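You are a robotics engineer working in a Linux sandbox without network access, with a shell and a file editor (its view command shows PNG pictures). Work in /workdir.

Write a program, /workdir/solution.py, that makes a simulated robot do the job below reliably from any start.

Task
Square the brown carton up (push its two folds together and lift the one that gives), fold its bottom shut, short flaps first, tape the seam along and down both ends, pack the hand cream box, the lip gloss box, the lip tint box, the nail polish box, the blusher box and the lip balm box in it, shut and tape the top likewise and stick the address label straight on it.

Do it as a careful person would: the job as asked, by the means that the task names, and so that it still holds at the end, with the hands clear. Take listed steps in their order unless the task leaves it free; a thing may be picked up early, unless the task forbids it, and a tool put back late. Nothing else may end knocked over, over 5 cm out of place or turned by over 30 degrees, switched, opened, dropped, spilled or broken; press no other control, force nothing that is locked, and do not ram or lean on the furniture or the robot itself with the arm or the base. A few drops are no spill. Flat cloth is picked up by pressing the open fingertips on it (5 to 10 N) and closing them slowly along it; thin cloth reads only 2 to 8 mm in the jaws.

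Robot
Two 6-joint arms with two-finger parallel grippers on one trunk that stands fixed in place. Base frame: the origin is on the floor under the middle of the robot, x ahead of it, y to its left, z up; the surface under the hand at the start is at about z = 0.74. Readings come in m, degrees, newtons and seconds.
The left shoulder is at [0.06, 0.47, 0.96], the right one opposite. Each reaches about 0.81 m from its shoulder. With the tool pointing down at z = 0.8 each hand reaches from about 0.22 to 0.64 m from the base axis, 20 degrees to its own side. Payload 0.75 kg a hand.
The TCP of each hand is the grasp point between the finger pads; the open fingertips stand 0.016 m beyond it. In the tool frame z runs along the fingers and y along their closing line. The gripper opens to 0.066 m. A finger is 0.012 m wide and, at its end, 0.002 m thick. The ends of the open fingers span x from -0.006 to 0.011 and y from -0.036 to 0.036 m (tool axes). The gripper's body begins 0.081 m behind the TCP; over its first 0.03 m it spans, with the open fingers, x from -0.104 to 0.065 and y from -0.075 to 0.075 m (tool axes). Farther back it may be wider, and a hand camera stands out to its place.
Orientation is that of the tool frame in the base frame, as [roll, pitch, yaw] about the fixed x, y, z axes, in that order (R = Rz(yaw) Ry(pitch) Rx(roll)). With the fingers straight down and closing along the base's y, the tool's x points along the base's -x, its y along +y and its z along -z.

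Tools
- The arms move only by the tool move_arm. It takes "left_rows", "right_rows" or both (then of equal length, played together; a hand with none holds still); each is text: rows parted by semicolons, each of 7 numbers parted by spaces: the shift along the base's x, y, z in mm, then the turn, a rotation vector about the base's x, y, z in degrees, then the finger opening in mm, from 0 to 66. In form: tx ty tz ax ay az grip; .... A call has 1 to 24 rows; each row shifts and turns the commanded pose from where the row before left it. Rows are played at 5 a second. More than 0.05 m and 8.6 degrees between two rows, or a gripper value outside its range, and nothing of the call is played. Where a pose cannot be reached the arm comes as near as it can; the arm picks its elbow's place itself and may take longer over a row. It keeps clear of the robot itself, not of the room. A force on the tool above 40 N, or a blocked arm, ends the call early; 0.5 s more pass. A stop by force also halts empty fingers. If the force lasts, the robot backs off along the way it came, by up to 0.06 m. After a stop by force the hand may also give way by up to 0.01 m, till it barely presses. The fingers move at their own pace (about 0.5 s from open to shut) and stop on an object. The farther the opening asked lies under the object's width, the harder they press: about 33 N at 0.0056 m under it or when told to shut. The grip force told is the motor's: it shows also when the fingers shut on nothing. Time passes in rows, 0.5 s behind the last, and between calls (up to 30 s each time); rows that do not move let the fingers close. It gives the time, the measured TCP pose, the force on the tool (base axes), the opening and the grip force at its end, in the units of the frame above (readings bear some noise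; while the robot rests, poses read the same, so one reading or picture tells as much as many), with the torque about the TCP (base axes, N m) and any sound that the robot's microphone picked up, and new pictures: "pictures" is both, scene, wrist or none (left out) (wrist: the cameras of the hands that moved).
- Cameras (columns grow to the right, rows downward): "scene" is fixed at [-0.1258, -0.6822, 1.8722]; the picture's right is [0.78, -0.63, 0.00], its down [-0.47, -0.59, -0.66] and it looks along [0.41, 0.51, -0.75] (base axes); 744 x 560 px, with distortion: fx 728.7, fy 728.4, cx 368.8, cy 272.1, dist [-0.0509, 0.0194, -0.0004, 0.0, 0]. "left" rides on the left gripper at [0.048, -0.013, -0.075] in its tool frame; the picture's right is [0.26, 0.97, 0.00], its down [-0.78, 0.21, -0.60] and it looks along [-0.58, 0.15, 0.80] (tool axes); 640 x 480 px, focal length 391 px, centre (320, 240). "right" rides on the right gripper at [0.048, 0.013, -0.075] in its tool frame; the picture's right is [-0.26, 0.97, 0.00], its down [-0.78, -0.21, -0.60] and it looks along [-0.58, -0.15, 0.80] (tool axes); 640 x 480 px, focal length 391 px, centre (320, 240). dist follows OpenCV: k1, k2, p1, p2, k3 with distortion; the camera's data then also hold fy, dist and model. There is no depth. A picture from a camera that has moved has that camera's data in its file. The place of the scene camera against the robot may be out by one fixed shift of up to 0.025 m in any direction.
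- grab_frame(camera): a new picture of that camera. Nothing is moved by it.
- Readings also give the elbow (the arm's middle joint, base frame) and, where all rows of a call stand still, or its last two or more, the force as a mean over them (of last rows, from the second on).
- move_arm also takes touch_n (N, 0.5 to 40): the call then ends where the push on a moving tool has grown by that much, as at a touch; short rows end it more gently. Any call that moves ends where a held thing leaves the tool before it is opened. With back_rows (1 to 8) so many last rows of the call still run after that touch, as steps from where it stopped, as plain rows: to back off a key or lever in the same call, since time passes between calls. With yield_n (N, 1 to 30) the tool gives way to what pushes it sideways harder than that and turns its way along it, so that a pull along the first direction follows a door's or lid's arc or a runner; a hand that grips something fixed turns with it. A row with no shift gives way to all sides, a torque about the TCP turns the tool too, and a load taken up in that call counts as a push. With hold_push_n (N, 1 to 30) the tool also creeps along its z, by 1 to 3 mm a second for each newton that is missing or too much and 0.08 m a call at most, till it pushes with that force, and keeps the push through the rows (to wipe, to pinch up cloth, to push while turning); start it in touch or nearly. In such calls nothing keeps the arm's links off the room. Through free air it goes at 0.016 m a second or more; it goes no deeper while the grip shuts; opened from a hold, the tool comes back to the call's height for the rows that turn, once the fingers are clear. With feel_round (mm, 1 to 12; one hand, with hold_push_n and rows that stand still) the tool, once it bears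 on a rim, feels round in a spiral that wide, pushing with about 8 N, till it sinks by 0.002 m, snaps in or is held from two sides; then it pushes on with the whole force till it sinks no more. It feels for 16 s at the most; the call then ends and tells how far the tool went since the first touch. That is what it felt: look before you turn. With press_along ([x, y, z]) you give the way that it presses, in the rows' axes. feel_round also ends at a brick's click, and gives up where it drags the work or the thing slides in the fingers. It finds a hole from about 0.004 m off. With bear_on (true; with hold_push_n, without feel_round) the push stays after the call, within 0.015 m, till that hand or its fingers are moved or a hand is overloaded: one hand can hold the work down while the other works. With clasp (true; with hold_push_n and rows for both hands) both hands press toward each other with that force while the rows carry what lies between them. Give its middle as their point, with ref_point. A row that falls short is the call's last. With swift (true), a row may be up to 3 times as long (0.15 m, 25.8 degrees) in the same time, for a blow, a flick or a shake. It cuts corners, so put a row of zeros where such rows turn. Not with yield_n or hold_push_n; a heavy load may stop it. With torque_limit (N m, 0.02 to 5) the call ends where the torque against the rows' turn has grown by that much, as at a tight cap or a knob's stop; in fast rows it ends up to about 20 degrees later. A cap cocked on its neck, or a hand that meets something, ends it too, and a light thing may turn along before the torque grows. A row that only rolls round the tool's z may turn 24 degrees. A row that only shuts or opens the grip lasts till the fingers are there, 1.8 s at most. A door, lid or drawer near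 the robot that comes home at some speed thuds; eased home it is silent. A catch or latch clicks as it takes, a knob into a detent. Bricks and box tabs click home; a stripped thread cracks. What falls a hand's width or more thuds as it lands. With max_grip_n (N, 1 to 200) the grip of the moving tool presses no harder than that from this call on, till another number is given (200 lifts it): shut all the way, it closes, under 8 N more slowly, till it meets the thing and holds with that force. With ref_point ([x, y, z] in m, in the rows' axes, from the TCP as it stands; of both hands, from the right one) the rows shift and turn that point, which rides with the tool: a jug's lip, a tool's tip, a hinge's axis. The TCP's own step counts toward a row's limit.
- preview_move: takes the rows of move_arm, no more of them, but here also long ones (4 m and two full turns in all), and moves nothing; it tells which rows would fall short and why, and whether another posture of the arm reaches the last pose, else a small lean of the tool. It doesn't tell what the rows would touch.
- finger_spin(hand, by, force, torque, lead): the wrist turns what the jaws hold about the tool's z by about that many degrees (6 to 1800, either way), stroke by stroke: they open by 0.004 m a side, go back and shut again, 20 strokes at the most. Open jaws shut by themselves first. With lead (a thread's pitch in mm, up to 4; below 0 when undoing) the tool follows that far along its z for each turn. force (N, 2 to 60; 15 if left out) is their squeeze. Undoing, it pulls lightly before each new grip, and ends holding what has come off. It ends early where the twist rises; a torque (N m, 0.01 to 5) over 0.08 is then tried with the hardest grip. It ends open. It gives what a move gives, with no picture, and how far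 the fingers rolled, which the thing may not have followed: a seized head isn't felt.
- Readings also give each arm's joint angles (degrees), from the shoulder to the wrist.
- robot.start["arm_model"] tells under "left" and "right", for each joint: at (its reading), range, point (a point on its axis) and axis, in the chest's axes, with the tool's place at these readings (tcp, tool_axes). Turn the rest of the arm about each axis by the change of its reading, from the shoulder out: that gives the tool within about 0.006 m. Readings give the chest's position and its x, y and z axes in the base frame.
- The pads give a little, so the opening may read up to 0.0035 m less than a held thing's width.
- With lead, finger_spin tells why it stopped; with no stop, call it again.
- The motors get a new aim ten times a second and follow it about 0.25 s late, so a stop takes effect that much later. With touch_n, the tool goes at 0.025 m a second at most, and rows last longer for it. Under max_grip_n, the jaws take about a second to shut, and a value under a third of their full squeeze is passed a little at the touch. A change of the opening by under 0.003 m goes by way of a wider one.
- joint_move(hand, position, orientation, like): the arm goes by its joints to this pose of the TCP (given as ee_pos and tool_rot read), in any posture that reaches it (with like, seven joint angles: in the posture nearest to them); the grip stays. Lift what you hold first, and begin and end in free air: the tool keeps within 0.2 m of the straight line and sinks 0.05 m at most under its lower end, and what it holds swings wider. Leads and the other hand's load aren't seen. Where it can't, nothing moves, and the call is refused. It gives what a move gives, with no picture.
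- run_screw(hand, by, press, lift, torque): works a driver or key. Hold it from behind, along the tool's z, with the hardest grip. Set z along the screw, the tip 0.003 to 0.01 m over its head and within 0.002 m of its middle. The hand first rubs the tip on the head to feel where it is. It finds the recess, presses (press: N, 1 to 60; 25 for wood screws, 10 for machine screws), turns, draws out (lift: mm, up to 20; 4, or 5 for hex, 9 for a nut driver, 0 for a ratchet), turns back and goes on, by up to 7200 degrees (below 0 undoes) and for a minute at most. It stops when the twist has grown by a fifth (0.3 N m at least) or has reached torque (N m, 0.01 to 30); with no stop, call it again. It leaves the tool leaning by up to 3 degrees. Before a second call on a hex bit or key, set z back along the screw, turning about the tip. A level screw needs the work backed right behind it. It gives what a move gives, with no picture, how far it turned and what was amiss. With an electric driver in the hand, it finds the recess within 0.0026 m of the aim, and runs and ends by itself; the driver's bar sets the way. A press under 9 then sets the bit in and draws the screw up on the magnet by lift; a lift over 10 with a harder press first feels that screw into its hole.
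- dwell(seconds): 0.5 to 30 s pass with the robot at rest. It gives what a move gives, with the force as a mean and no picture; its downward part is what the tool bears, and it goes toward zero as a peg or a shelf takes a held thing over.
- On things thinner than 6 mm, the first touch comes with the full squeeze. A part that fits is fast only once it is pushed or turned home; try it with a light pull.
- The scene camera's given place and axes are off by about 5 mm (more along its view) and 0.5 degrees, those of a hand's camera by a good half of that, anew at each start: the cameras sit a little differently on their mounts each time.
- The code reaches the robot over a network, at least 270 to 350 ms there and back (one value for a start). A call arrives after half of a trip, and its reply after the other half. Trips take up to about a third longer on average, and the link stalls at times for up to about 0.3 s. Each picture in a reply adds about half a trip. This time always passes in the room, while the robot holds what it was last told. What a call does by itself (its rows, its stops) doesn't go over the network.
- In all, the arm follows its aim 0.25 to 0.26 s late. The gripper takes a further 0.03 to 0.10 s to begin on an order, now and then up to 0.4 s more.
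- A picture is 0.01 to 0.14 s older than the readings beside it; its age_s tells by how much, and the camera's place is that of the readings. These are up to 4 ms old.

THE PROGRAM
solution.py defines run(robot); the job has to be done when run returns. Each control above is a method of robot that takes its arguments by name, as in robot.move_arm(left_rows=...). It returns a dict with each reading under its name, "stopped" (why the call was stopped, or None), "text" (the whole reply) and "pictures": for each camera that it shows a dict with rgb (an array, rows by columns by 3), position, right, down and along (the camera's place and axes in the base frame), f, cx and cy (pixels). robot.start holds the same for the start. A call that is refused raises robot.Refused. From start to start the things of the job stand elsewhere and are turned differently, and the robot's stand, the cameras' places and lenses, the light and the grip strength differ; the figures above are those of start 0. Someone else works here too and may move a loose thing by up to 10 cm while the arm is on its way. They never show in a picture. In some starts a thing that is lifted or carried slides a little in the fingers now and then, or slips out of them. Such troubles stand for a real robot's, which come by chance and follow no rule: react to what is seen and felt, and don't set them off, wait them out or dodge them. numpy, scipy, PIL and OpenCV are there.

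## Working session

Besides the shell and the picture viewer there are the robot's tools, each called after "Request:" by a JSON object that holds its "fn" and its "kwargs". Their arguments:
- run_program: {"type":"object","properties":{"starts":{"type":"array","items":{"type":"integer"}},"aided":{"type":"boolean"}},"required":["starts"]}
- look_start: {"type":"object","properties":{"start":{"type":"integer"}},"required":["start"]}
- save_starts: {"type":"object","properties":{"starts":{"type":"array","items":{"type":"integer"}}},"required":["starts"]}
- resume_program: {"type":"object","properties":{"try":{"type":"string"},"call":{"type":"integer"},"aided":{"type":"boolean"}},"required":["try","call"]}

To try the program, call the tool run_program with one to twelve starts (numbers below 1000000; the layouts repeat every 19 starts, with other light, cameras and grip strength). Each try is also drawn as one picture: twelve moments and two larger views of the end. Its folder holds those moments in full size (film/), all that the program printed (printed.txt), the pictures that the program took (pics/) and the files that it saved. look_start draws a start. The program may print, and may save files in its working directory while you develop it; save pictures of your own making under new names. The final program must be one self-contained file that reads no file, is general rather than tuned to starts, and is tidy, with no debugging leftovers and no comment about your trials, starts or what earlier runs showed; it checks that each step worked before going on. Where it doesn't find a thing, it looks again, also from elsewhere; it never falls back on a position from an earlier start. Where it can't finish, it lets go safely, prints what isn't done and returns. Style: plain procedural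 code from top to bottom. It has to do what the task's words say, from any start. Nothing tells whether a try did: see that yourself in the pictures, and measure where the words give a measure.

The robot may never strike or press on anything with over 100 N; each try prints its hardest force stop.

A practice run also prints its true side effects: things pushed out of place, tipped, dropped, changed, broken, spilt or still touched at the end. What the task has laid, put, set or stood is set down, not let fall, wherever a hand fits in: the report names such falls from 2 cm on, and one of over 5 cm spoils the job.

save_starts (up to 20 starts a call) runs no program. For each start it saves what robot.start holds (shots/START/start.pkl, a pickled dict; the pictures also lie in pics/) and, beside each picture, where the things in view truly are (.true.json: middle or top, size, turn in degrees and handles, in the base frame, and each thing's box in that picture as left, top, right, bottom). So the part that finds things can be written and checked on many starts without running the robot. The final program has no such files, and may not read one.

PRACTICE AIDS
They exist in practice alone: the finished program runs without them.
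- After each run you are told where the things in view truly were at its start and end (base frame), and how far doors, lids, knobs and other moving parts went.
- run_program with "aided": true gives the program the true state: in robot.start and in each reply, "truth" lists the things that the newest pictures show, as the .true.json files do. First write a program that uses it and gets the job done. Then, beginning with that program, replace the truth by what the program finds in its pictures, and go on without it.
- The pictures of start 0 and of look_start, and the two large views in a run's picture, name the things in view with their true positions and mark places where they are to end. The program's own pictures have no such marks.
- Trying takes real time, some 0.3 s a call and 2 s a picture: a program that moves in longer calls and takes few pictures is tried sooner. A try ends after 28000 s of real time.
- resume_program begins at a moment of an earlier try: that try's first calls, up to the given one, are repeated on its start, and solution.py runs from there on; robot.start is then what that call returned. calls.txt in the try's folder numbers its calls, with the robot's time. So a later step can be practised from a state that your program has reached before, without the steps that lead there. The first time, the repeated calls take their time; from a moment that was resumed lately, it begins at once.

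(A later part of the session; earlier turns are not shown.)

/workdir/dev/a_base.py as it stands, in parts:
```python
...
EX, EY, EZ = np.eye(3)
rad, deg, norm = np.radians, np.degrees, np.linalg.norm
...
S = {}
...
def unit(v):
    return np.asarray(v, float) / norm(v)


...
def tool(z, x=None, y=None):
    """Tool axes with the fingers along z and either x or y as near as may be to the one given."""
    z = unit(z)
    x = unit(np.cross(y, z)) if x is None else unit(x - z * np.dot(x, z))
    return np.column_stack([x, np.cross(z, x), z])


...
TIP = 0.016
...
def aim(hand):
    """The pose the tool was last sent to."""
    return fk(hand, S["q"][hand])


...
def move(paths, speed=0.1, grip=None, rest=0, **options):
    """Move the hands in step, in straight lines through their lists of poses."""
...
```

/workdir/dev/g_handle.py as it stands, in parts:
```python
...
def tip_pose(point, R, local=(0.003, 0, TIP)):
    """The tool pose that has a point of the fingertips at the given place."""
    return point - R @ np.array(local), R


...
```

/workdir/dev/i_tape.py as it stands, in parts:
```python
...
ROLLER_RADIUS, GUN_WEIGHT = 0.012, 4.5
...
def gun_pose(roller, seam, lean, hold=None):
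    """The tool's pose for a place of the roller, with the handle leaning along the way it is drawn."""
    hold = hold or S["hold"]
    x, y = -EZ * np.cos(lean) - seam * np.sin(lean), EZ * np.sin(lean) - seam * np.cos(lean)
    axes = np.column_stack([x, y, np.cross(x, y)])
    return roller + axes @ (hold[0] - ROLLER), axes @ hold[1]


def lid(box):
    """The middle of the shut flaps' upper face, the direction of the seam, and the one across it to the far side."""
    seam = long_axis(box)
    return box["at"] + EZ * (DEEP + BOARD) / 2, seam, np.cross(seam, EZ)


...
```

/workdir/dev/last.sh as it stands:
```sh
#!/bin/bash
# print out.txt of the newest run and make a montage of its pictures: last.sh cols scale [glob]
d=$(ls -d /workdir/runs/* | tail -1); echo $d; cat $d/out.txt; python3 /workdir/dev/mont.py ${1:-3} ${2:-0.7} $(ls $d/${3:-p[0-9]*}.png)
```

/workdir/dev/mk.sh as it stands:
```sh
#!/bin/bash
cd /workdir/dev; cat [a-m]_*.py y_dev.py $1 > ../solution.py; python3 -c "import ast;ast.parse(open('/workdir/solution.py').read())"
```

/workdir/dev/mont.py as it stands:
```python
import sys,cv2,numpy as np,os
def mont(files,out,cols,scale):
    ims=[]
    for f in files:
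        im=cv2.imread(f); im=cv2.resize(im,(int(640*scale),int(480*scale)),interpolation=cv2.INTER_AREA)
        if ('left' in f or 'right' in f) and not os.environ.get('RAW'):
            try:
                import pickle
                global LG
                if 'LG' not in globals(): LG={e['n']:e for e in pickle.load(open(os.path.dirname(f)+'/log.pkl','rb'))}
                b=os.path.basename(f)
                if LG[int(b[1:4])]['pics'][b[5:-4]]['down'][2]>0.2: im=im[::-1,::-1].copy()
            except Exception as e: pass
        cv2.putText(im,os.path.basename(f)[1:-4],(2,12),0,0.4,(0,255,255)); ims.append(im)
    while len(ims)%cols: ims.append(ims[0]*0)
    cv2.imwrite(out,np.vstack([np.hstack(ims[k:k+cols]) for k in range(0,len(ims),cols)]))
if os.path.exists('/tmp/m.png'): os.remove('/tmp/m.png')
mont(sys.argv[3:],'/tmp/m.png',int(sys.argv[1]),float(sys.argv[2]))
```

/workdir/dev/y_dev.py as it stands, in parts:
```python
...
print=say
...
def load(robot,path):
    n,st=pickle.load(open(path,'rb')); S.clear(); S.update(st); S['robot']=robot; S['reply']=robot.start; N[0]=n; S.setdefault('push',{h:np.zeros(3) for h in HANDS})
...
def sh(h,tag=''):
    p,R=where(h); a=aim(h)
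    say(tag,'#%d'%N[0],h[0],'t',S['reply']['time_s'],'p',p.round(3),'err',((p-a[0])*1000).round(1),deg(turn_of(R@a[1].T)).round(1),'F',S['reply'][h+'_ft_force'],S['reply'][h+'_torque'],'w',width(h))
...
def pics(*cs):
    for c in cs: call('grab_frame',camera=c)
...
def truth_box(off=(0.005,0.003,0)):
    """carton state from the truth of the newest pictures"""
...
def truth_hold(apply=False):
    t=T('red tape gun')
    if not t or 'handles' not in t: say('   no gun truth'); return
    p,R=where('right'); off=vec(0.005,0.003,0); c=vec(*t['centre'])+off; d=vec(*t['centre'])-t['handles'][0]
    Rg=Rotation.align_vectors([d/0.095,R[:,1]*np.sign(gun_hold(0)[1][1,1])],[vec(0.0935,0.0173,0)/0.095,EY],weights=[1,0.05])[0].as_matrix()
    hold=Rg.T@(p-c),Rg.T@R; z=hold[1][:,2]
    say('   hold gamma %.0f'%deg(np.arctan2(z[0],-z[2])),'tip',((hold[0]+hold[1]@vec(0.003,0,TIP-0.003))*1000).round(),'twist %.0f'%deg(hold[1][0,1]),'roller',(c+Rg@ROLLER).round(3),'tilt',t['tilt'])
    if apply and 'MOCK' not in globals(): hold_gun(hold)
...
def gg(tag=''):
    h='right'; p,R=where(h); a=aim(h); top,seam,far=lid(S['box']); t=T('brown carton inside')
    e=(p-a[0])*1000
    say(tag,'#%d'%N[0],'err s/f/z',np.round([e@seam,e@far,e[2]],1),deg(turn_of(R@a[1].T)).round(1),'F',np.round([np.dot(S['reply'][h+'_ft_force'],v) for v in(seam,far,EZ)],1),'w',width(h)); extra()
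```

View /tmp/m.png

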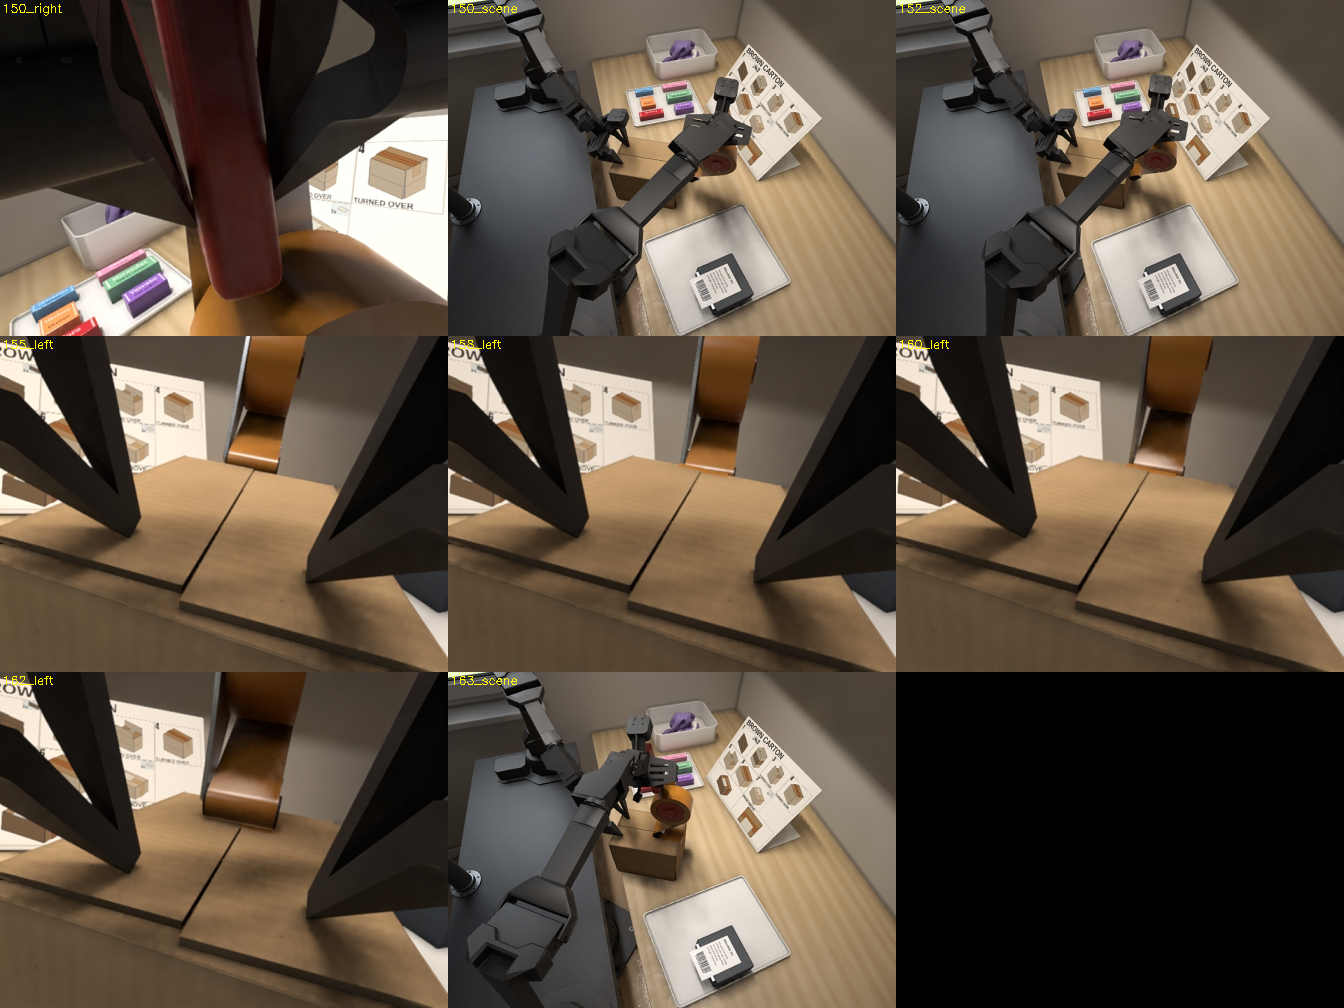

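```bash
cd /workdir/runs/034_start11; python3 -c "
import cv2,numpy as np
a=cv2.imread('p163_scene.png')[170:310,250:430]; a=cv2.resize(a,None,fx=5,fy=5,interpolation=cv2.INTER_CUBIC)
b=cv2.imread('p162_left.png'); b=cv2.resize(b,(933,700))
cv2.imwrite('/tmp/m.png',np.hstack([a,b]))"; ls; python3 - <<'E'
import pickle
L=pickle.load(open('log.pkl','rb'))
for t in L[-1]['r']['truth']: print({k:v for k,v in t.items() if k!='box'})
E
```

```text
calls.txt
ck_end.pkl
film
film.png
log.pkl
out.txt
p150_right.png
p150_scene.png
p152_scene.png
p155_left.png
p158_left.png
p160_left.png
p162_left.png
p163_scene.png
pics
printed.txt
solution.py
{'name': 'brown carton', 'centre': [0.326, -0.074, 0.859], 'size': [0.2, 0.096, 0.004], 'yaw': -28.0, 'tilt': 90, 'foot_top_z': [0.811, 0.907]}
{'name': 'hand cream box', 'centre': [0.587, 0.385, 0.762], 'size': [0.038, 0.11, 0.034], 'yaw': -92.0, 'tilt': 0, 'foot_top_z': [0.745, 0.779]}
{'name': 'brown carton inside', 'top': [0.36, -0.011, 0.901], 'size': [0.188, 0.128], 'yaw': -28.0}
{'name': 'lip gloss box', 'centre': [0.589, 0.46, 0.758], 'size': [0.026, 0.11, 0.026], 'yaw': -92.0, 'tilt': 0, 'foot_top_z': [0.745, 0.771]}
{'name': 'lip tint box', 'centre': [0.445, 0.313, 0.759], 'size': [0.028, 0.1, 0.028], 'yaw': -92.0, 'tilt': 0, 'foot_top_z': [0.745, 0.773]}
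{'name': 'nail polish box', 'centre': [0.585, 0.31, 0.762], 'size': [0.034, 0.078, 0.034], 'yaw': -92.0, 'tilt': 0, 'foot_top_z': [0.745, 0.779]}
{'name': 'blusher box', 'centre': [0.447, 0.388, 0.757], 'size': [0.054, 0.06, 0.024], 'yaw': -92.0, 'tilt': 0, 'foot_top_z': [0.745, 0.769]}
{'name': 'lip balm box', 'centre': [0.449, 0.463, 0.758], 'size': [0.026, 0.078, 0.026], 'yaw': -92.0, 'tilt': 0, 'foot_top_z': [0.745, 0.771]}
{'name': 'address label', 'centre': [0.441, -0.398, 0.82], 'size': [0.076, 0.114, 0.0], 'yaw': -84.0, 'tilt': 0, 'foot_top_z': [0.819, 0.821]}
{'name': 'brown carton left bottom flap', 'centre': [0.303, 0.017, 0.903], 'handles': [[0.338, 0.022, 0.903]], 'moves': 'turns', 'axis': [0.51, 0.86, 0.0], 'pivot': [0.273, 0.035, 0.903], 'now': 90.2, 'shut_open': [90.0, 0.0]}
{'name': 'brown carton left wall', 'centre': [0.273, 0.035, 0.859], 'moves': 'turns', 'axis': [0.0, 0.0, 1.0], 'pivot': [0.31, 0.095, 0.859], 'now': 87.2, 'shut_open': [90.0, 0.0]}
{'name': 'red tape gun', 'centre': [0.412, -0.034, 1.069], 'size': [0.307, 0.125, 0.058], 'yaw': -27.0, 'tilt': 90, 'foot_top_z': [0.906, 1.231], 'handles': [[0.382, -0.018, 1.157]]}
{'name': 'brown carton front bottom flap', 'centre': [0.343, -0.043, 0.907], 'handles': [[0.327, -0.004, 0.907]], 'moves': 'turns', 'axis': [-0.88, 0.47, 0.0], 'pivot': [0.326, -0.075, 0.907], 'now': 90.3, 'shut_open': [90.0, 0.0]}
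{'name': 'brown carton back bottom flap', 'centre': [0.382, 0.018, 0.907], 'handles': [[0.398, -0.021, 0.907]], 'moves': 'turns', 'axis': [0.88, -0.47, 0.0], 'pivot': [0.399, 0.049, 0.907], 'now': 90.4, 'shut_open': [90.0, 0.0]}
{'name': 'brown carton back wall', 'centre': [0.399, 0.049, 0.859], 'moves': 'turns', 'axis': [0.0, 0.0, 1.0], 'pivot': [0.487, 0.001, 0.859], 'now': 92.8, 'shut_open': [90.0, 0.0]}
{'name': 'brown carton right bottom flap', 'centre': [0.422, -0.042, 0.902], 'handles': [[0.387, -0.047, 0.902]], 'moves': 'turns', 'axis': [-0.51, -0.86, 0.0], 'pivot': [0.453, -0.06, 0.903], 'now': 91.1, 'shut_open': [90.0, 0.0]}
```

View /tmp/m.png

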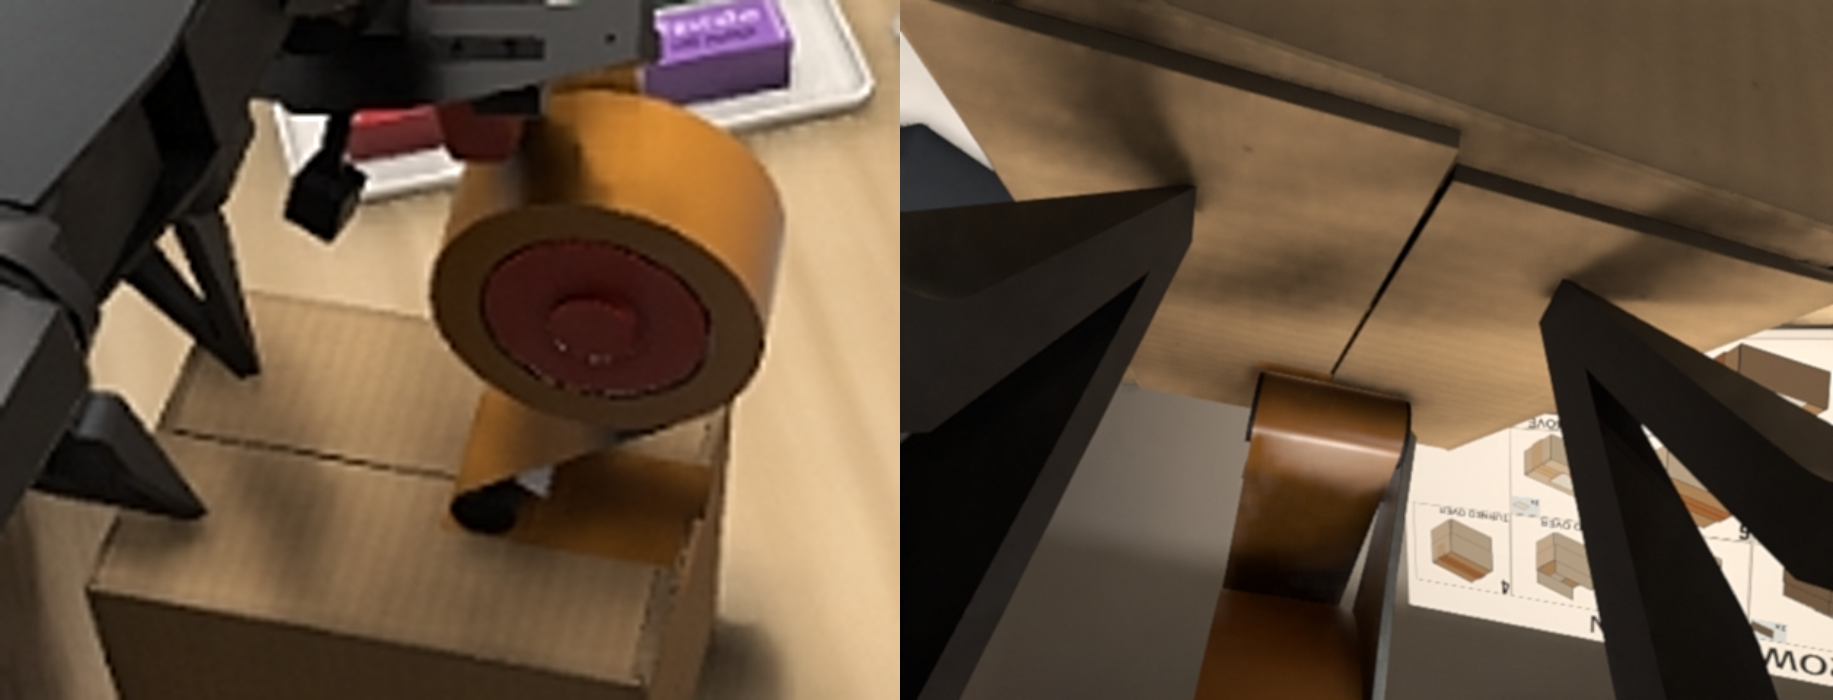

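```bash
cd /workdir/dev
cat g_handle.py; cat c_plan.py; cat mock.py
```

```text
# ---------------------------------------------------------------- moving the carton with both hands

SPRING, CREASE = rad(50), (0.32, 0.16)
OUTER = vec(LONG / 2 + BOARD, DEEP / 2, SHORT / 2 + BOARD)


def box_boards(box):
    """The twelve boards of a carton given by its middle, axes, shear and flap angles."""
    up = vec(np.cos(box["shear"]), 0, np.sin(box["shear"]))
    return boards(box["at"] - box["R"] @ up * SHORT / 2, box["R"], box["shear"], box["flaps"])


def box_corners(box):
    centres, axes, halves = box_boards(box)
    signs = np.array([[a, b, c] for a in (-1, 1) for b in (-1, 1) for c in (-1, 1)])
    return (centres[:, None] + np.einsum("si,bi,bij->bsj", signs, halves, axes)).reshape(-1, 3)


def tip_pose(point, R, local=(0.003, 0, TIP)):
    """The tool pose that has a point of the fingertips at the given place."""
    return point - R @ np.array(local), R


def wall_touch(point, normal, lean, angle):
    """Fingertips on a wall, with the hand leaning from the wall's normal toward a direction along it."""
    z = -(normal * np.cos(angle) + lean * np.sin(angle))
    return tip_pose(point, tool(z, x=-lean), (-0.002, 0, TIP))


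def carried(pose, before, after):
    """A pose that moves along with the carton."""
    R = after["R"] @ before["R"].T
    return after["at"] + R @ (pose[0] - before["at"]), R @ pose[1]


def shifted(pose, by):
    return pose[0] + by, pose[1]


def clasp_path(box, stations, touch, normal):
    """A hand's way to the carton, along with it, and off it again."""
    return ([shifted(touch, 0.03 * normal + 0.02 * EZ), touch] + [carried(touch, box, s) for s in stations]
            + [carried(shifted(touch, 0.03 * normal), box, stations[-1])])


def clasp(stations, axis, rise=0.0, force=4.0):
    """Clasp the carton between the fingertips of both hands and take it through some poses.

    The hands bear on the two walls that face along axis, which points to the left."""
    box, opening = S["box"], 0.05
    normals = {h: axis * SIDE[h] for h in HANDS}
    paths = {}
    for h in HANDS:
        point = box["at"] + normals[h] * (np.abs(axis @ box["R"]) @ OUTER) + rise
        leans = [np.cross(EZ, axis) * np.cos(a) + EZ * np.sin(a) for a in rad([90, 70, 110, 50, 130, 30])]
        touches = [wall_touch(point, normals[h], lean, rad(a)) for a in (45, 55, 35) for lean in leans]
        paths.update(best_of(({h: clasp_path(box, stations, touch, normals[h])} for touch in touches),
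                             leave_out=("carton",)))
    enter(paths, {h: opening for h in HANDS})
    move({h: paths[h][1:2] for h in HANDS}, 0.05)
    for k, station in enumerate([box] + stations):
        S["push"] = {h: -force * station["R"] @ box["R"].T @ normals[h] for h in HANDS}
        move({h: [paths[h][k + 1]] for h in HANDS}, 0.1, rest=0 if k else 2)
        sh('left'); sh('right'); truth_box()
    relax()
    move({h: paths[h][-1:] for h in HANDS}, 0.05)
    S["box"] = stations[-1]


def long_axis(box):
    """The direction of the seam, pointing to the left."""
    return box["R"][:, 0] * np.sign(box["R"][1, 0])


def shove(place, seam, lift=0.0):
    """Bring the upright carton to a place, with its seam along a heading."""
    box = S["box"]
    angle = wrap(seam - bearing(long_axis(box)))
    count = 1 + int(abs(angle) / rad(22))
    stations = [dict(box, R=rot_z(angle * k / count) @ box["R"],
                     at=box["at"] + (place - box["at"]) * (1, 1, 0) * k / count + lift * EZ) for k in range(1, count + 1)]
    clasp(stations + [resting(stations[-1])], long_axis(box))


def hinge(box, flap):
    """A flap's hinge: its middle, and the directions along it, along the open flap and into the carton."""
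    centres, axes, _ = box_boards(dict(box, flaps=np.zeros(8)))
    along, out, inward = axes[4 + flap]
    return centres[4 + flap] - out * FLAP / 2, along, out, inward


def resting(box, gap=0.0):
    """The carton raised or lowered until its lowest corner is a gap above the table."""
    return dict(box, at=box["at"] + EZ * (TABLE + gap - box_corners(box)[:, 2].min()))


def stand_up(place, yaw):
    """Pinch the uppermost flap that faces the robot and stand the lying carton on its other end."""
    box = S["box"]
    flap = max(range(8), key=lambda k: hinge(box, k)[0][2] - hinge(box, k)[2][0])
    middle, along, out, inward = hinge(box, flap)
    axis = unit(np.cross(out, EZ))
    stations = []
    for share, gap in ((0.1, 0.003), (0.4, 0.006), (0.7, 0.01), (1, 0.015), (1, -0.003)):
        R = rot_z(share * wrap(yaw - bearing(axis))) @ turn(axis * share * np.pi / 2) @ box["R"]
        stations.append(resting(dict(box, R=R, at=box["at"] + share * (place - box["at"])), gap))
    candidates = []
    for skew in rad([20, -20, 27, -27, 35, -35, 5, -5, 48, -48]):
        for h in sorted(HANDS, key=lambda h: -SIDE[h] * (middle[1] - 0.02)):
            for flip in (1, -1):
                R = tool(along * np.sin(skew) - out * np.cos(skew), y=flip * inward)
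                grasp = tip_pose(middle + out * (FLAP - 0.024), R)
                way = [shifted(grasp, -0.045 * R[:, 2]), grasp] + [carried(grasp, box, s) for s in stations]
                candidates.append({h: way + [shifted(way[-1], -0.045 * way[-1][1][:, 2])]})
    paths = best_of(candidates, leave_out=("carton",))
    (h, path), = paths.items()
    travel({h: ik(h, *path[0]), other_hand(h): parked(other_hand(h))}, {h: 0.04})
    move({h: path[1:2]}, 0.06)
    set_grip(h, 0)
    sh(h); truth_box()
    for pose in path[2:-1]:
        move({h: [pose]}, 0.1); pics('scene'); sh(h); truth_box()
    set_grip(h, 0.05)
    move({h: path[-1:]}, 0.06)
    S["box"] = resting(stations[-1])


def upper_flaps(box):
    """The short and the long flaps at the end of the carton that is up."""
    first = 0 if box["R"][2, 1] < 0 else 4
    return (first + 1, first + 3), (first, first + 2)


def on_flap(box, flap, angle, radius):
    """A point on the outer face of a flap folded by an angle."""
    middle, _, out, inward = hinge(box, flap)
    c, s = np.cos(angle), np.sin(angle)
    return middle + radius * (out * c + inward * s) + BOARD / 2 * (out * s - inward * c)


def flap_push(box, flap, angle, radius):
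    """The force that it takes to hold a flap at an angle."""
    _, _, out, inward = hinge(box, flap)
    moment = CREASE[flap % 2] * np.clip(2 * angle / SPRING, 0, 1)
    return (inward * np.cos(angle) - out * np.sin(angle)) * moment / radius


def relax():
    S["push"] = {h: np.zeros(3) for h in HANDS}


def fold_pair(flaps, steps, paths):
    """Fold two facing flaps at once, one with each hand, so that the light carton stays put."""
    enter(paths, {h: 0.0 for h in HANDS})
    for k, (angle, radius) in enumerate(steps):
        S["push"] = {h: flap_push(S["box"], flaps[h], rad(angle), radius) for h in HANDS}
        move({h: [paths[h][k + 1]] for h in HANDS}, 0.06); sh('left'); sh('right'); truth_box()
        if max(norm(where(h)[0] - aim(h)[0]) for h in HANDS) > 0.025:
            break
    else:
        call("dwell", seconds=12); truth_box()
    pics('scene')
    relax()
    move({h: paths[h][len(steps) + 1:] for h in HANDS}, 0.08, pictures='both'); truth_box()


def fold_short_flaps():
    """Push both short flaps in, and on past their place, so that they stay shut."""
    box = S["box"]
    flaps = dict(zip(HANDS, sorted(upper_flaps(box)[0], key=lambda k: -hinge(box, k)[0][1])))
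    steps = ((-15, 0.056), (0, 0.056), (20, 0.055), (45, 0.052), (70, 0.047), (95, 0.042), (120, 0.038), (140, 0.036))
    paths = {}
    for h, flap in flaps.items():
        inward = hinge(box, flap)[3]
        way = []
        for angle, radius in steps:
            lean = rad(np.interp(angle, (95, 140), (35, 26)))
            R = tool(inward * np.sin(lean) - EZ * np.cos(lean), x=-inward)
            way.append(tip_pose(on_flap(box, flap, rad(angle), radius), R,
                                (np.interp(angle, (40, 90), (-0.002, 0.008)), 0, TIP)))
        paths[h] = [shifted(way[0], 0.04 * EZ)] + way + [shifted(way[-1], -0.12 * R[:, 2])]
    say(merit(paths, 0.0, ("carton",)))
    fold_pair(flaps, steps, paths)
    box["flaps"][list(flaps.values())] = np.pi / 2


def fold_long_flaps():
    """Press both long flaps shut once; they spring half open again."""
    box = S["box"]
    steps = ((-15, 0.058), (0, 0.058), (20, 0.056), (45, 0.052), (70, 0.048), (92, 0.045))
    candidates = []
    for lean in rad([40, 46, 34]):
        for flaps in (upper_flaps(box)[1], upper_flaps(box)[1][::-1]):
            paths = {}
            for h, flap in zip(HANDS, flaps):
                _, along, _, inward = hinge(box, flap)
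                R = tool(-EZ * np.cos(lean) - along * np.sign(along[1]) * SIDE[h] * np.sin(lean)
                         + inward * (0.2 if inward[0] > 0 else 0.05), x=inward)
                way = [tip_pose(on_flap(box, flap, rad(a), r), R, (0.008, 0, TIP)) for a, r in steps]
                paths[h] = [shifted(way[0], 0.05 * EZ)] + way + [shifted(way[-1], 0.09 * EZ - 0.02 * R[:, 2])]
            candidates.append(paths)
    paths = best_of(candidates, 0.01, opening=0.0, leave_out=("carton",))
    flaps = {h: min(upper_flaps(box)[1], key=lambda k: norm(hinge(box, k)[0] - paths[h][0][0])) for h in HANDS}
    fold_pair(flaps, steps, paths)
    box["flaps"][list(flaps.values())] = np.pi / 2 - SPRING


# ---------------------------------------------------------------- keeping clear

# Balls (x, y, z, radius) that cover a finger, and the rest of the hand, in tool axes.
FINGER_BALLS = np.array([[3, 2, 11, 6], [2, 5, -4, 10], [0, 9, -24, 16], [0, 11, -50, 24]]) / 1000
HAND_BALLS = np.array([[0, y, -88, 23] for y in (-58, -29, 0, 29, 58)]
                      + [[55, 0, -83, 21], [30, 0, -92, 20], [-97, 0, -115, 30], [-60, 0, -112, 24],
                         [-8, 0, -125, 34], [-8, 0, -162, 34], [0, 0, -200, 36]]) / 1000
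DOWN = tool(-EZ, x=-EX)
LIFTS = ((0.05, 0), (0, 0.05), (0.1, 0), (0.07, 0.07), (0.15, 0))


def block(centre, yaw, half):
    """An upright box, in the form that boards() gives."""
    return np.array([centre], float), rot_z(yaw).T[None], np.array([half], float)


def joined(boxes):
    return tuple(np.concatenate(part) for part in zip(*boxes))


FURNITURE = joined([block((0.5, 0, TABLE - 0.5), 0, (1, 2, 0.5)), block((-0.3, 0, 0.33), 0, (0.5, 2, 0.5)),
                    (np.array([[0.80, 0, 0.85]]), rot_y(rad(20)).T[None], np.array([[0.12, 0.45, 0.25]]))])


def balls_of(hand, q, opening=None, fingers=True):
    """Balls that cover the arm, the hand and what it holds."""
    p, R, points, _ = chain(hand, q)
    gap = vec(0, (S["grip"][hand] if opening is None else opening) / 2, 0, 0)
    local = [HAND_BALLS]
    if fingers:
        local += [FINGER_BALLS + gap, (FINGER_BALLS + gap) * (1, -1, 1, 1), S["held"][hand]]
    local = np.vstack(local)
    forearm = np.linspace(points[3], points[2], 7)[1:]
    return np.vstack([np.column_stack([p + local[:, :3] @ R.T, local[:, 3]]),
                      np.column_stack([forearm, np.full(6, 0.036)])])


def surroundings(leave_out=()):
    """Boxes for the furniture and for all things whose place is known."""
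    things = dict(S["things"], **({"carton": box_boards(S["box"])} if "box" in S else {}))
    return joined([FURNITURE] + [boxes for name, boxes in things.items() if name not in leave_out])


def gap_to_boxes(balls, boxes):
    centres, axes, halves = boxes
    beyond = np.abs((balls[None, :, :3] - centres[:, None]) @ axes.transpose(0, 2, 1)) - halves[:, None]
    return (norm(np.maximum(beyond, 0), axis=2) + np.minimum(beyond.max(2), 0) - balls[:, 3]).min()


def gap_between(a, b):
    return (norm(a[:, None, :3] - b[None, :, :3], axis=2) - a[:, 3:] - b[:, 3]).min()


def other_hand(hand):
    return HANDS[hand == "left"]


def finer(poses, step=0.03):
    """The poses, with more between them."""
    result = poses[:1]
    for a, b in zip(poses, poses[1:]):
        count = rows_needed(a, b, step * 5)
        result += [between(a, b, (k + 1) / count) for k in range(count)]
    return result


def merit(paths, opening=None, leave_out=()):
    """How much room the joints and the hands' bodies have along paths; below 0 they won't do."""
    boxes, worst, swept = surroundings(leave_out), np.inf, {}
    for h, path in paths.items():
        track = track_through(h, finer(path))
        if track is None:
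            return -1.0
        worst = min(worst, 0.1 * min(room_in_joints(q) for q in track),
                    *(gap_to_boxes(balls_of(h, q, fingers=False), boxes) for q in track))
        swept[h] = [balls_of(h, ik(h, *pose), opening) for pose in path]
    if len(paths) == 2:
        worst = min(worst, *(gap_between(a, b) for a, b in zip(swept["left"], swept["right"])))
    return worst


def best_of(candidates, enough=0.02, **options):
    """Of several sets of paths, the first with enough room, or else the one with the most."""
    best = (0.0, None)
    for paths in candidates:
        best = max(best, (merit(paths, **options), paths), key=lambda item: item[0])
        if best[0] >= enough:
            break
    if best[1] is None:
        raise Unfinished("the hands have no room for their next move")
    return best[1]


def way_to(hand, goal, beside, opening, margin=0.02):
    """Postures to go through to reach a goal, clear of the things and of the other arm's balls."""
    boxes, start = surroundings(), S["q"][hand]

    def gap(q):
        balls = balls_of(hand, q, opening)
        return min(gap_to_boxes(balls, boxes), gap_between(balls, beside))

    def length(a, b):
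        return np.abs((b - a) * (0.6, 0.5, 0.4, 0.2, 0.22, 0.13)).sum()

    def free(a, b):
        for t in np.linspace(0, 1, int(length(a, b) / 0.025) + 3)[1:-1]:
            q = a + (b - a) * t
            if gap(q) < min(margin, *(g - 0.004 + 0.05 * length(q, end) for end, g in ends)):
                return False
        return True

    def raised(q):
        p, R = fk(hand, q)
        return [r for r in (ik(hand, p + up * EZ - back * R[:, 2], R) for up, back in LIFTS) if r is not None]

    def shortened(way):
        k = next(k for k in range(len(way) - 1, 0, -1) if k == 1 or free(way[0], way[k]))
        return way[k:] if k == len(way) - 1 else way[k:k + 1] + shortened(way[k:])

    ends = [(start, gap(start)), (goal, gap(goal))]
    if free(start, goal):
        return [goal]
    random = np.random.default_rng(0)
    trees, hints = ([[start]], [[goal]]), (raised(start), raised(goal))
    for attempt in range(600):
        own = attempt % 2
        if hints[own]:
            q = hints[own].pop(0)
        else:
            q = start + (goal - start) * random.uniform() + rad([0, -25, -5, 0, 0, 0]) * random.uniform(0, 2)
            q = np.clip(q + random.normal(size=6) * (0.2 + attempt / 500), *LIMITS.T)
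        if gap(q) > margin:
            branch, rest = (min(trees[k], key=lambda way: length(way[-1], q)) for k in (own, 1 - own))
            if free(branch[-1], q):
                trees[own].append(branch + [q])
                if free(q, rest[-1]):
                    return shortened((branch + [q] + rest[::-1])[::1 - 2 * own])
    return None


def travel(goals, grip=None, **options):
    """Take one hand or both to postures through free air."""
    grip = {h: (grip or {}).get(h, S["grip"][h]) for h in goals}
    wide = {h: max(S["grip"][h], grip.get(h, 0)) for h in HANDS}
    for order in (list(goals), list(goals)[::-1]):
        at, ways = dict(S["q"]), {}
        for h in order:
            o = other_hand(h)
            ways[h], at[h] = way_to(h, goals[h], balls_of(o, at[o], wide[o]), wide[h]), goals[h]
        if all(way is not None for way in ways.values()):
            break
    else:
        raise Unfinished("there is no free way for the hands")
    together = [ways]
    if len(ways) == 2:
        tracks = [joint_track(h, ways[h]) for h in HANDS]
        if any(gap_between(*(balls_of(h, t[min(k, len(t) - 1)], wide[h]) for h, t in zip(HANDS, tracks))) < 0.015
               for k in range(max(map(len, tracks)))):
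            together = [{h: ways[h]} for h in order]
    for part in together:
        if not swing(part, grip, rest=1, **options):
            raise Unfinished("a hand was stopped on its way")
        for h in part:
            trim(h)


def enter(paths, grip=None, **options):
    """Take the hands to the first poses of their paths."""
    travel({h: ik(h, *path[0]) for h, path in paths.items()}, grip, **options)


def parked(hand):
    return ik(hand, vec(0.30, 0.50 * SIDE[hand], 1.06), DOWN)


def park(*hands):
    travel({h: parked(h) for h in hands})


def look(hand, eye, target):
    """A picture of the target by a hand's camera, from as near to eye as the arm has room."""
    boxes, o = surroundings(), other_hand(hand)
    beside = balls_of(o, S["q"][o])
    for back in (0, 0.03, 0.06, 0.1, 0.15):
        place = eye + back * unit(SHOULDER[hand] + 0.15 * EZ - eye)
        options = []
        for roll in rad(np.arange(0, 360, 20)):
            axes = tool(target - place, y=heading(bearing(place - SHOULDER[hand])) + 0.5 * EZ) @ rot_z(roll)
            R = axes @ turn(-0.15 * EX) @ CAMERA_AXES[hand].T
            q = ik(hand, place - R @ CAMERA_AT[hand], R)
            if q is not None:
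                balls = balls_of(hand, q, 0.066)
                if min(gap_to_boxes(balls, boxes), gap_between(balls, beside)) > 0.025:
                    options.append((np.abs(q - S["q"][hand]).sum() + abs(q[3]), q))
        if options:
            travel({hand: min(options, key=lambda item: item[0])[1]}, {hand: 0.066}, pictures="wrist")
            return snap(hand)
    return None
"""kinematic mock: python3 mock.py <start> [ckpt.pkl]  runs ../solution.py in /tmp/mock"""
import sys,os,pickle,json,numpy as np,runpy,shutil
from scipy.spatial.transform import Rotation as Rot
os.makedirs('/tmp/mock',exist_ok=True); os.chdir('/tmp/mock')
if os.path.exists('out.txt'): os.remove('out.txt')
G={}; exec(compile(open('/workdir/solution.py').read(),'/workdir/solution.py','exec'),G)
import glob
RES=G.get('RESUME') if len(sys.argv)<2 else None
if RES:
    d=glob.glob('/workdir/runs/%s*'%RES[0])[0]; sys.argv.append(str(int(d.split('start')[-1])%19))
st=pickle.load(open(f'/workdir/shots/{sys.argv[1]}/start.pkl','rb'))
class Refused(Exception): pass
class Mock:
    Refused=Refused
    def __init__(s):
        s.start=st; s.cmd={h:G['read_pose'](h,st) for h in G['HANDS']}; s.q={h:G['read_joints'](h,st) for h in G['HANDS']}; s.t=0; s.w={h:0.066 for h in s.q}
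        s.truth=json.load(open(f'/workdir/shots/{sys.argv[1]}/pics/000_scene.true.json'))['things']; s.trace=[]
    def rep(s,pics=()):
        r={'stopped':None,'text':'','time_s':round(s.t,1),'truth':s.truth,'pictures':{c:st['pictures'][c] for c in pics}}
        for h in s.q:
            q=s.q[h]+G['sag'](h,s.q[h])-G['FRICTION']*G['S']['drag'][h]; p,R=G['fk'](h,q)
            r[h+'_ee_pos']=list(p); r[h+'_tool_rot']=list(Rot.from_matrix(R).as_euler('xyz',degrees=True)); r[h+'_joint angles']=list(np.insert(np.degrees(q*G['JOINT_SIGN'][h]),2,0))
            r[h+'_width']=s.w[h]; r[h+'_ft_force']=[0,0,0]; r[h+'_torque']=[0,0,0]; r[h+'_grip_force']=0
        return r
    def move_arm(s,pictures=None,**a):
        hs=[h for h in s.q if h+'_rows' in a]; rows={h:[np.array(x.split(),float) for x in a[h+'_rows'].split(';')] for h in hs}
        assert len({len(v) for v in rows.values()})==1 and len(rows[hs[0]])<=24
        for k in range(len(rows[hs[0]])):
            for h in hs:
                v=rows[h][k]; assert 0<=v[6]<=66.001
                p,R=s.cmd[h]; s.cmd[h]=(p+v[:3]/1000,Rot.from_rotvec(v[3:6],degrees=True).as_matrix()@R); s.w[h]=v[6]/1000
                q=G['ik'](h,*s.cmd[h],slack=0.15)
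                if q is None: G['say']('MOCK unreachable',h,s.cmd[h][0])
                else: s.q[h]=q
            s.t+=0.2; s.trace.append((G['N'][0]+1,dict(s.q),dict(s.w)))
        s.t+=0.9
        return s.rep({None:(),'scene':('scene',),'wrist':hs,'both':hs+['scene']}[pictures])
    def joint_move(s,hand,position,orientation,like):
        s.cmd[hand]=(np.array(position),Rot.from_euler('xyz',orientation,degrees=True).as_matrix()); s.q[hand]=G['solve'](hand,*s.cmd[hand]); s.t+=2.5
        return s.rep()
    def grab_frame(s,camera): return {'text':'','stopped':None,'pictures':{camera:st['pictures'][camera]},'truth':s.truth}
    def dwell(s,seconds): s.t+=seconds; return s.rep()
m=Mock(); G['MOCK']=True
if RES:
    if isinstance(RES[1],str): ck=pickle.load(open(d+'/ck_%s.pkl'%RES[1],'rb'))[1]
    else:
        e=[e for e in pickle.load(open(d+'/log.pkl','rb')) if e['n']==RES[1]][0]; ck=pickle.loads(e['S']); m.truth=e['r'].get('truth') or m.truth
    m.w=dict(ck['grip']); m.cmd=dict(ck['command']); m.q={h:G['solve'](h,*m.cmd[h]) for h in m.q}; m.t=1
    G['S'].update(ck); m.start=m.rep()
else:
    t=[t for t in m.truth if t['name']=='brown carton'][0]; pl=np.array([*t['centre'][:2],np.radians(t['yaw'])])
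    G['calibrate']=lambda shots,place:({},pl,[])
    G['search_flat']=lambda *a:(pl,100)
G['run'](m); pickle.dump(m.trace,open('trace.pkl','wb'))
print(''.join(l for l in open('out.txt') if not l.startswith(('   T',' #'))))
```

```bash
cd /workdir/dev; cat > x22.py <<'E'
RESUME=('034_start11',163)
def main():
    top,seam,far=lid(S['box']); W=GUN_WEIGHT*EZ
    def g(s,h,a,f,speed=0.04,**o):
        S['push']['right']=W+f[0]*seam-f[1]*EZ
        move({'right':[gun_pose(top+seam*s+EZ*h,seam,rad(a))]},speed,**o); gg('%.3f %.3f'%(s,h))
    S['push']['left']=np.zeros(3)
    p,R=aim('left'); lean=rad(35)
    R2=tool(-EZ*np.cos(lean)-unit(far+0.2*seam)*np.sin(lean),x=far)
    pt=top+far*0.056+seam*0.02
    move({'left':[(p+0.03*EZ+0.02*seam,R)]},0.08,pictures='both'); truth_box()
    move({'left':[tip_pose(pt+0.035*EZ+0.05*seam+0.02*far,R2),tip_pose(pt+0.02*EZ,R2)]},0.08,grip={'left':0})
    S['push']['left']=-14*EZ
    move({'left':[tip_pose(pt,R2,(0.008,0,TIP))]},0.04,rest=2,pictures='both'); sh('left'); truth_box()
    g(0.0,0.012,20,(2,8)); g(0.04,0.012,30,(2,8)); truth_hold(); truth_box()
    g(0.08,0.012,42,(2,8)); pics('left'); truth_hold()
    g(0.11,0.014,50,(2,3)); truth_hold()
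    g(0.122,0.0,54,(0,0)); pics('left'); truth_hold(); truth_box()
    g(0.115,-0.015,54,(-4,0)); truth_hold()
    g(0.115,-0.04,54,(-4,0),pictures='both'); truth_hold(); truth_box(); pics('left')
E
./mk.sh x22.py; timeout 100 python3 mock.py | tail -30
```

```text
   box [ 0.368 -0.01   0.859] X [ 0.88 -0.47 -0.  ] Y [-0.  0. -1.] shear 87 flaps [90. 91. 90. 90.  1.  0.  0. -0.] rms 0.7
   box [ 0.368 -0.01   0.859] X [ 0.88 -0.47 -0.  ] Y [-0.  0. -1.] shear 87 flaps [90. 91. 90. 90.  1.  0.  0. -0.] rms 0.7
0.000 0.012 #167 err s/f/z [10.9  0.1 -5.3] [-0.4  0.7  1. ] F [0. 0. 0.] w 0.0
0.040 0.012 #168 err s/f/z [11.1 -1.2 -5.5] [-0.4  0.7  1. ] F [0. 0. 0.] w 0.0
   hold gamma 48 tip [ -57. -159.  -12.] twist 18 roller [ 0.397 -0.023  0.92 ] tilt 90
   box [ 0.368 -0.01   0.859] X [ 0.88 -0.47 -0.  ] Y [-0.  0. -1.] shear 87 flaps [90. 91. 90. 90.  1.  0.  0. -0.] rms 0.7
0.080 0.012 #169 err s/f/z [11.2 -2.6 -5.7] [-0.5  0.6  1.1] F [0. 0. 0.] w 0.0
   hold gamma 45 tip [ -58. -236.  -13.] twist 29 roller [ 0.399 -0.024  0.92 ] tilt 90
0.110 0.014 #171 err s/f/z [10.  -2.9  2.1] [ 0.3 -0.   1.1] F [0. 0. 0.] w 0.0
   hold gamma 42 tip [ -65. -286.  -10.] twist 35 roller [ 0.4   -0.023  0.92 ] tilt 90
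0.122 0.000 #172 err s/f/z [-0.9  0.5  7.4] [ 0.7 -0.6  0. ] F [0. 0. 0.] w 0.0
   hold gamma 40 tip [ -51. -301.   -6.] twist 39 roller [ 0.401 -0.022  0.92 ] tilt 90
   box [ 0.368 -0.01   0.859] X [ 0.88 -0.47 -0.  ] Y [-0.  0. -1.] shear 87 flaps [90. 91. 90. 90.  1.  0.  0. -0.] rms 0.7
0.115 -0.015 #174 err s/f/z [-21.4   6.6   8. ] [ 0.6 -0.8 -2.2] F [0. 0. 0.] w 0.0
   hold gamma 40 tip [ -31. -277.   -5.] twist 39 roller [ 0.402 -0.02   0.92 ] tilt 90
0.115 -0.040 #175 err s/f/z [-21.2   6.8   7.6] [ 0.6 -0.8 -2.2] F [0. 0. 0.] w 0.0
   hold gamma 40 tip [  -6. -283.   -5.] twist 39 roller [ 0.402 -0.02   0.92 ] tilt 90
   box [ 0.368 -0.01   0.859] X [ 0.88 -0.47 -0.  ] Y [-0.  0. -1.] shear 87 flaps [90. 91. 90. 90.  1.  0.  0. -0.] rms 0.7
CKPT end call 176 t 26.0
```

Request:
{"fn": "resume_program", "kwargs": {"try": "034_start11", "call": 163, "aided": true}}

```text
start 11: the program ran to its end; ended at 433 s after 14 calls; force stops 0; side effects: pc gun is still touched; pc carton back bottom is still touched; picture: runs/035_start11/film.png
truly, at the start (base frame, m): brown carton middle [0.466, 0.104, 0.742], turned -91.0 degrees; hand cream box middle [0.587, 0.385, 0.762], turned -92.0 degrees; brown carton inside top [0.424, 0.105, 0.813], turned -91.0 degrees; lip gloss box middle [0.589, 0.46, 0.758], turned -92.0 degrees; lip tint box middle [0.445, 0.313, 0.759], turned -92.0 degrees; nail polish box middle [0.585, 0.31, 0.762], turned -92.0 degrees; blusher box middle [0.447, 0.388, 0.757], turned -92.0 degrees; lip balm box middle [0.449, 0.463, 0.758], turned -92.0 degrees; address label middle [0.441, -0.398, 0.82], turned -84.0 degrees; brown carton back bottom flap middle [0.379, -0.034, 0.751], turned to 0.0 degrees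 (shut 90.0, open 0.0); brown carton front bottom flap middle [0.382, 0.106, 0.742], turned to 0.0 degrees (shut 90.0, open 0.0); brown carton right bottom flap middle [0.382, -0.064, 0.744], turned to -0.0 degrees (shut 90.0, open 0.0); brown carton left bottom flap middle [0.387, 0.136, 0.748], turned to 0.0 degrees (shut 90.0, open 0.0); brown carton back wall middle [0.463, -0.036, 0.751], turned to 178.0 degrees (shut 90.0, open 0.0); brown carton right wall middle [0.462, -0.067, 0.744], turned to 2.0 degrees (shut 90.0, open 0.0); brown carton left wall middle [0.467, 0.134, 0.748], turned to 2.0 degrees (shut 90.0, open 0.0)
truly, at the end (base frame, m): brown carton middle [0.327, -0.077, 0.859], turned -28.0 degrees; hand cream box middle [0.587, 0.385, 0.762], turned -92.0 degrees; brown carton inside top [0.36, -0.013, 0.901], turned -28.0 degrees; lip gloss box middle [0.589, 0.46, 0.758], turned -92.0 degrees; lip tint box middle [0.445, 0.313, 0.759], turned -92.0 degrees; nail polish box middle [0.585, 0.31, 0.762], turned -92.0 degrees; blusher box middle [0.447, 0.388, 0.757], turned -92.0 degrees; lip balm box middle [0.449, 0.463, 0.758], turned -92.0 degrees; address label middle [0.441, -0.398, 0.82], turned -84.0 degrees; brown carton back bottom flap middle [0.383, 0.016, 0.907], turned to 90.3 degrees (shut 90.0, open 0.0); brown carton back wall middle [0.399, 0.047, 0.859], turned to 92.8 degrees (shut 90.0, open 0.0); brown carton left bottom flap middle [0.304, 0.015, 0.903], turned to 90.2 degrees (shut 90.0, open 0.0); red tape gun middle [0.209, 0.078, 1.034], turned -29.0 degrees; brown carton front bottom flap middle [0.343, -0.045, 0.907], turned to 90.2 degrees (shut 90.0, open 0.0); brown carton right bottom flap middle [0.422, -0.044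, 0.903], turned to 91.1 degrees (shut 90.0, open 0.0); brown carton left wall middle [0.273, 0.033, 0.859], turned to 87.2 degrees (shut 90.0, open 0.0)
truly, parts that move: brown carton back bottom flap turns from 90 (shut) to 0 (open) degrees: 0 at the start, 0 to 90.4 on the way, 90.3 at the end; brown carton front bottom flap turns from 90 (shut) to 0 (open) degrees: 0 at the start, 0 to 90.3 on the way, 90.2 at the end; brown carton right bottom flap turns from 90 (shut) to 0 (open) degrees: -0 at the start, -0 to 91.1 on the way, 91.1 at the end; brown carton left bottom flap turns from 90 (shut) to 0 (open) degrees: 0 at the start, 0 to 90.2 on the way, 90.2 at the end; brown carton back wall turns from 90 (shut) to 0 (open) degrees: 178 at the start, 92.8 to 178 on the way, 92.8 at the end; brown carton right wall turns from 90 (shut) to 0 (open) degrees: 2 at the start, 2 to 2 on the way, 2 at the end; brown carton left wall turns from 90 (shut) to 0 (open) degrees: 2 at the start, 2 to 87.2 on the way, 87.2 at the end
```

```bash
cd /workdir/dev; ./last.sh 3 0.7
```

```text
/workdir/runs/035_start11
   box [ 0.368 -0.009  0.859] X [ 0.88 -0.47 -0.  ] Y [ 0.  0. -1.] shear 87 flaps [90. 91. 90. 90.  1.  0.  0. -0.] rms 0.7
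 #166 l t 411.1 p [0.375 0.055 0.927] err [-0.   1.8  0.8] [ 0.5 -0.3 -0.2] F [-0.3, 3.5, 17.8] [0.25, 0.15, -0.21] w 0.0001
   box [ 0.366 -0.014  0.859] X [ 0.88 -0.47 -0.  ] Y [-0. -0. -1.] shear 87 flaps [90. 91. 90. 90.  1.  0.  0. -0.] rms 0.7
[167] heard: rip
0.000 0.012 #167 err s/f/z [-12.3  -2.   -1.3] [ 0.1  0.6 -1.8] F [-5.3  2.6  0.5] w 0.0214
0.040 0.012 #168 err s/f/z [-66.5  -1.9   5.7] [-0.2 -0.6 -7.8] F [-14.8  -8.9   4.9] w 0.0214
   hold gamma 49 tip [-43. -17. -12.] twist -0 roller [ 0.39  -0.032  0.93 ] tilt 90
   box [ 0.365 -0.014  0.859] X [ 0.88 -0.47 -0.  ] Y [-0.  0. -1.] shear 87 flaps [90. 91. 90. 90.  1.  0.  0. -0.] rms 0.7
[169] stopped in row 3 (right hand): the arm was blocked; the commanded pose is now the measured one
0.080 0.012 #169 err s/f/z [0. 0. 0.] [0. 0. 0.] F [1.5 7.7 0.7] w 0.0214
   hold gamma 48 tip [-45. -17. -13.] twist 0 roller [ 0.388 -0.038  0.924] tilt 90
[171] heard: snap
0.110 0.014 #172 err s/f/z [12.  -4.6 14.4] [1.7 0.7 2.3] F [-11.5 -14.2  -9.3] w 0.0214
   hold gamma 48 tip [-42. -18. -11.] twist 0 roller [0.258 0.049 0.938] tilt 90
0.122 0.000 #173 err s/f/z [ 1.2 -1.7 19.2] [2.3 0.3 1.3] F [-11.3 -13.5  -7.7] w 0.0214
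   hold gamma 48 tip [-42. -19. -11.] twist 0 roller [0.26  0.052 0.93 ] tilt 91
   box [ 0.368 -0.012  0.859] X [ 0.89 -0.46  0.  ] Y [ 0. -0. -1.] shear 87 flaps [90. 91. 90. 90.  1.  0.  0. -0.] rms 0.6
[175] heard: rip
0.115 -0.015 #175 err s/f/z [-20.1   6.   19.6] [ 0.2 -1.6 -0.2] F [14.4 17.8  0.1] w 0.0214
   hold gamma 48 tip [-43. -19. -11.] twist 1 roller [0.289 0.036 0.92 ] tilt 90
[176] heard: rip
0.115 -0.040 #176 err s/f/z [-20.7   6.6  31.9] [-1.2 -3.2  1.1] F [4.8 5.1 7. ] w 0.0222
   hold gamma 46 tip [-42. -19. -11.] twist -2 roller [0.299 0.032 0.92 ] tilt 90
   box [ 0.368 -0.012  0.859] X [ 0.89 -0.47  0.  ] Y [ 0. -0. -1.] shear 87 flaps [90. 91. 90. 90.  1.  0.  0. -0.] rms 0.6
CKPT end call 177 t 431.7
```

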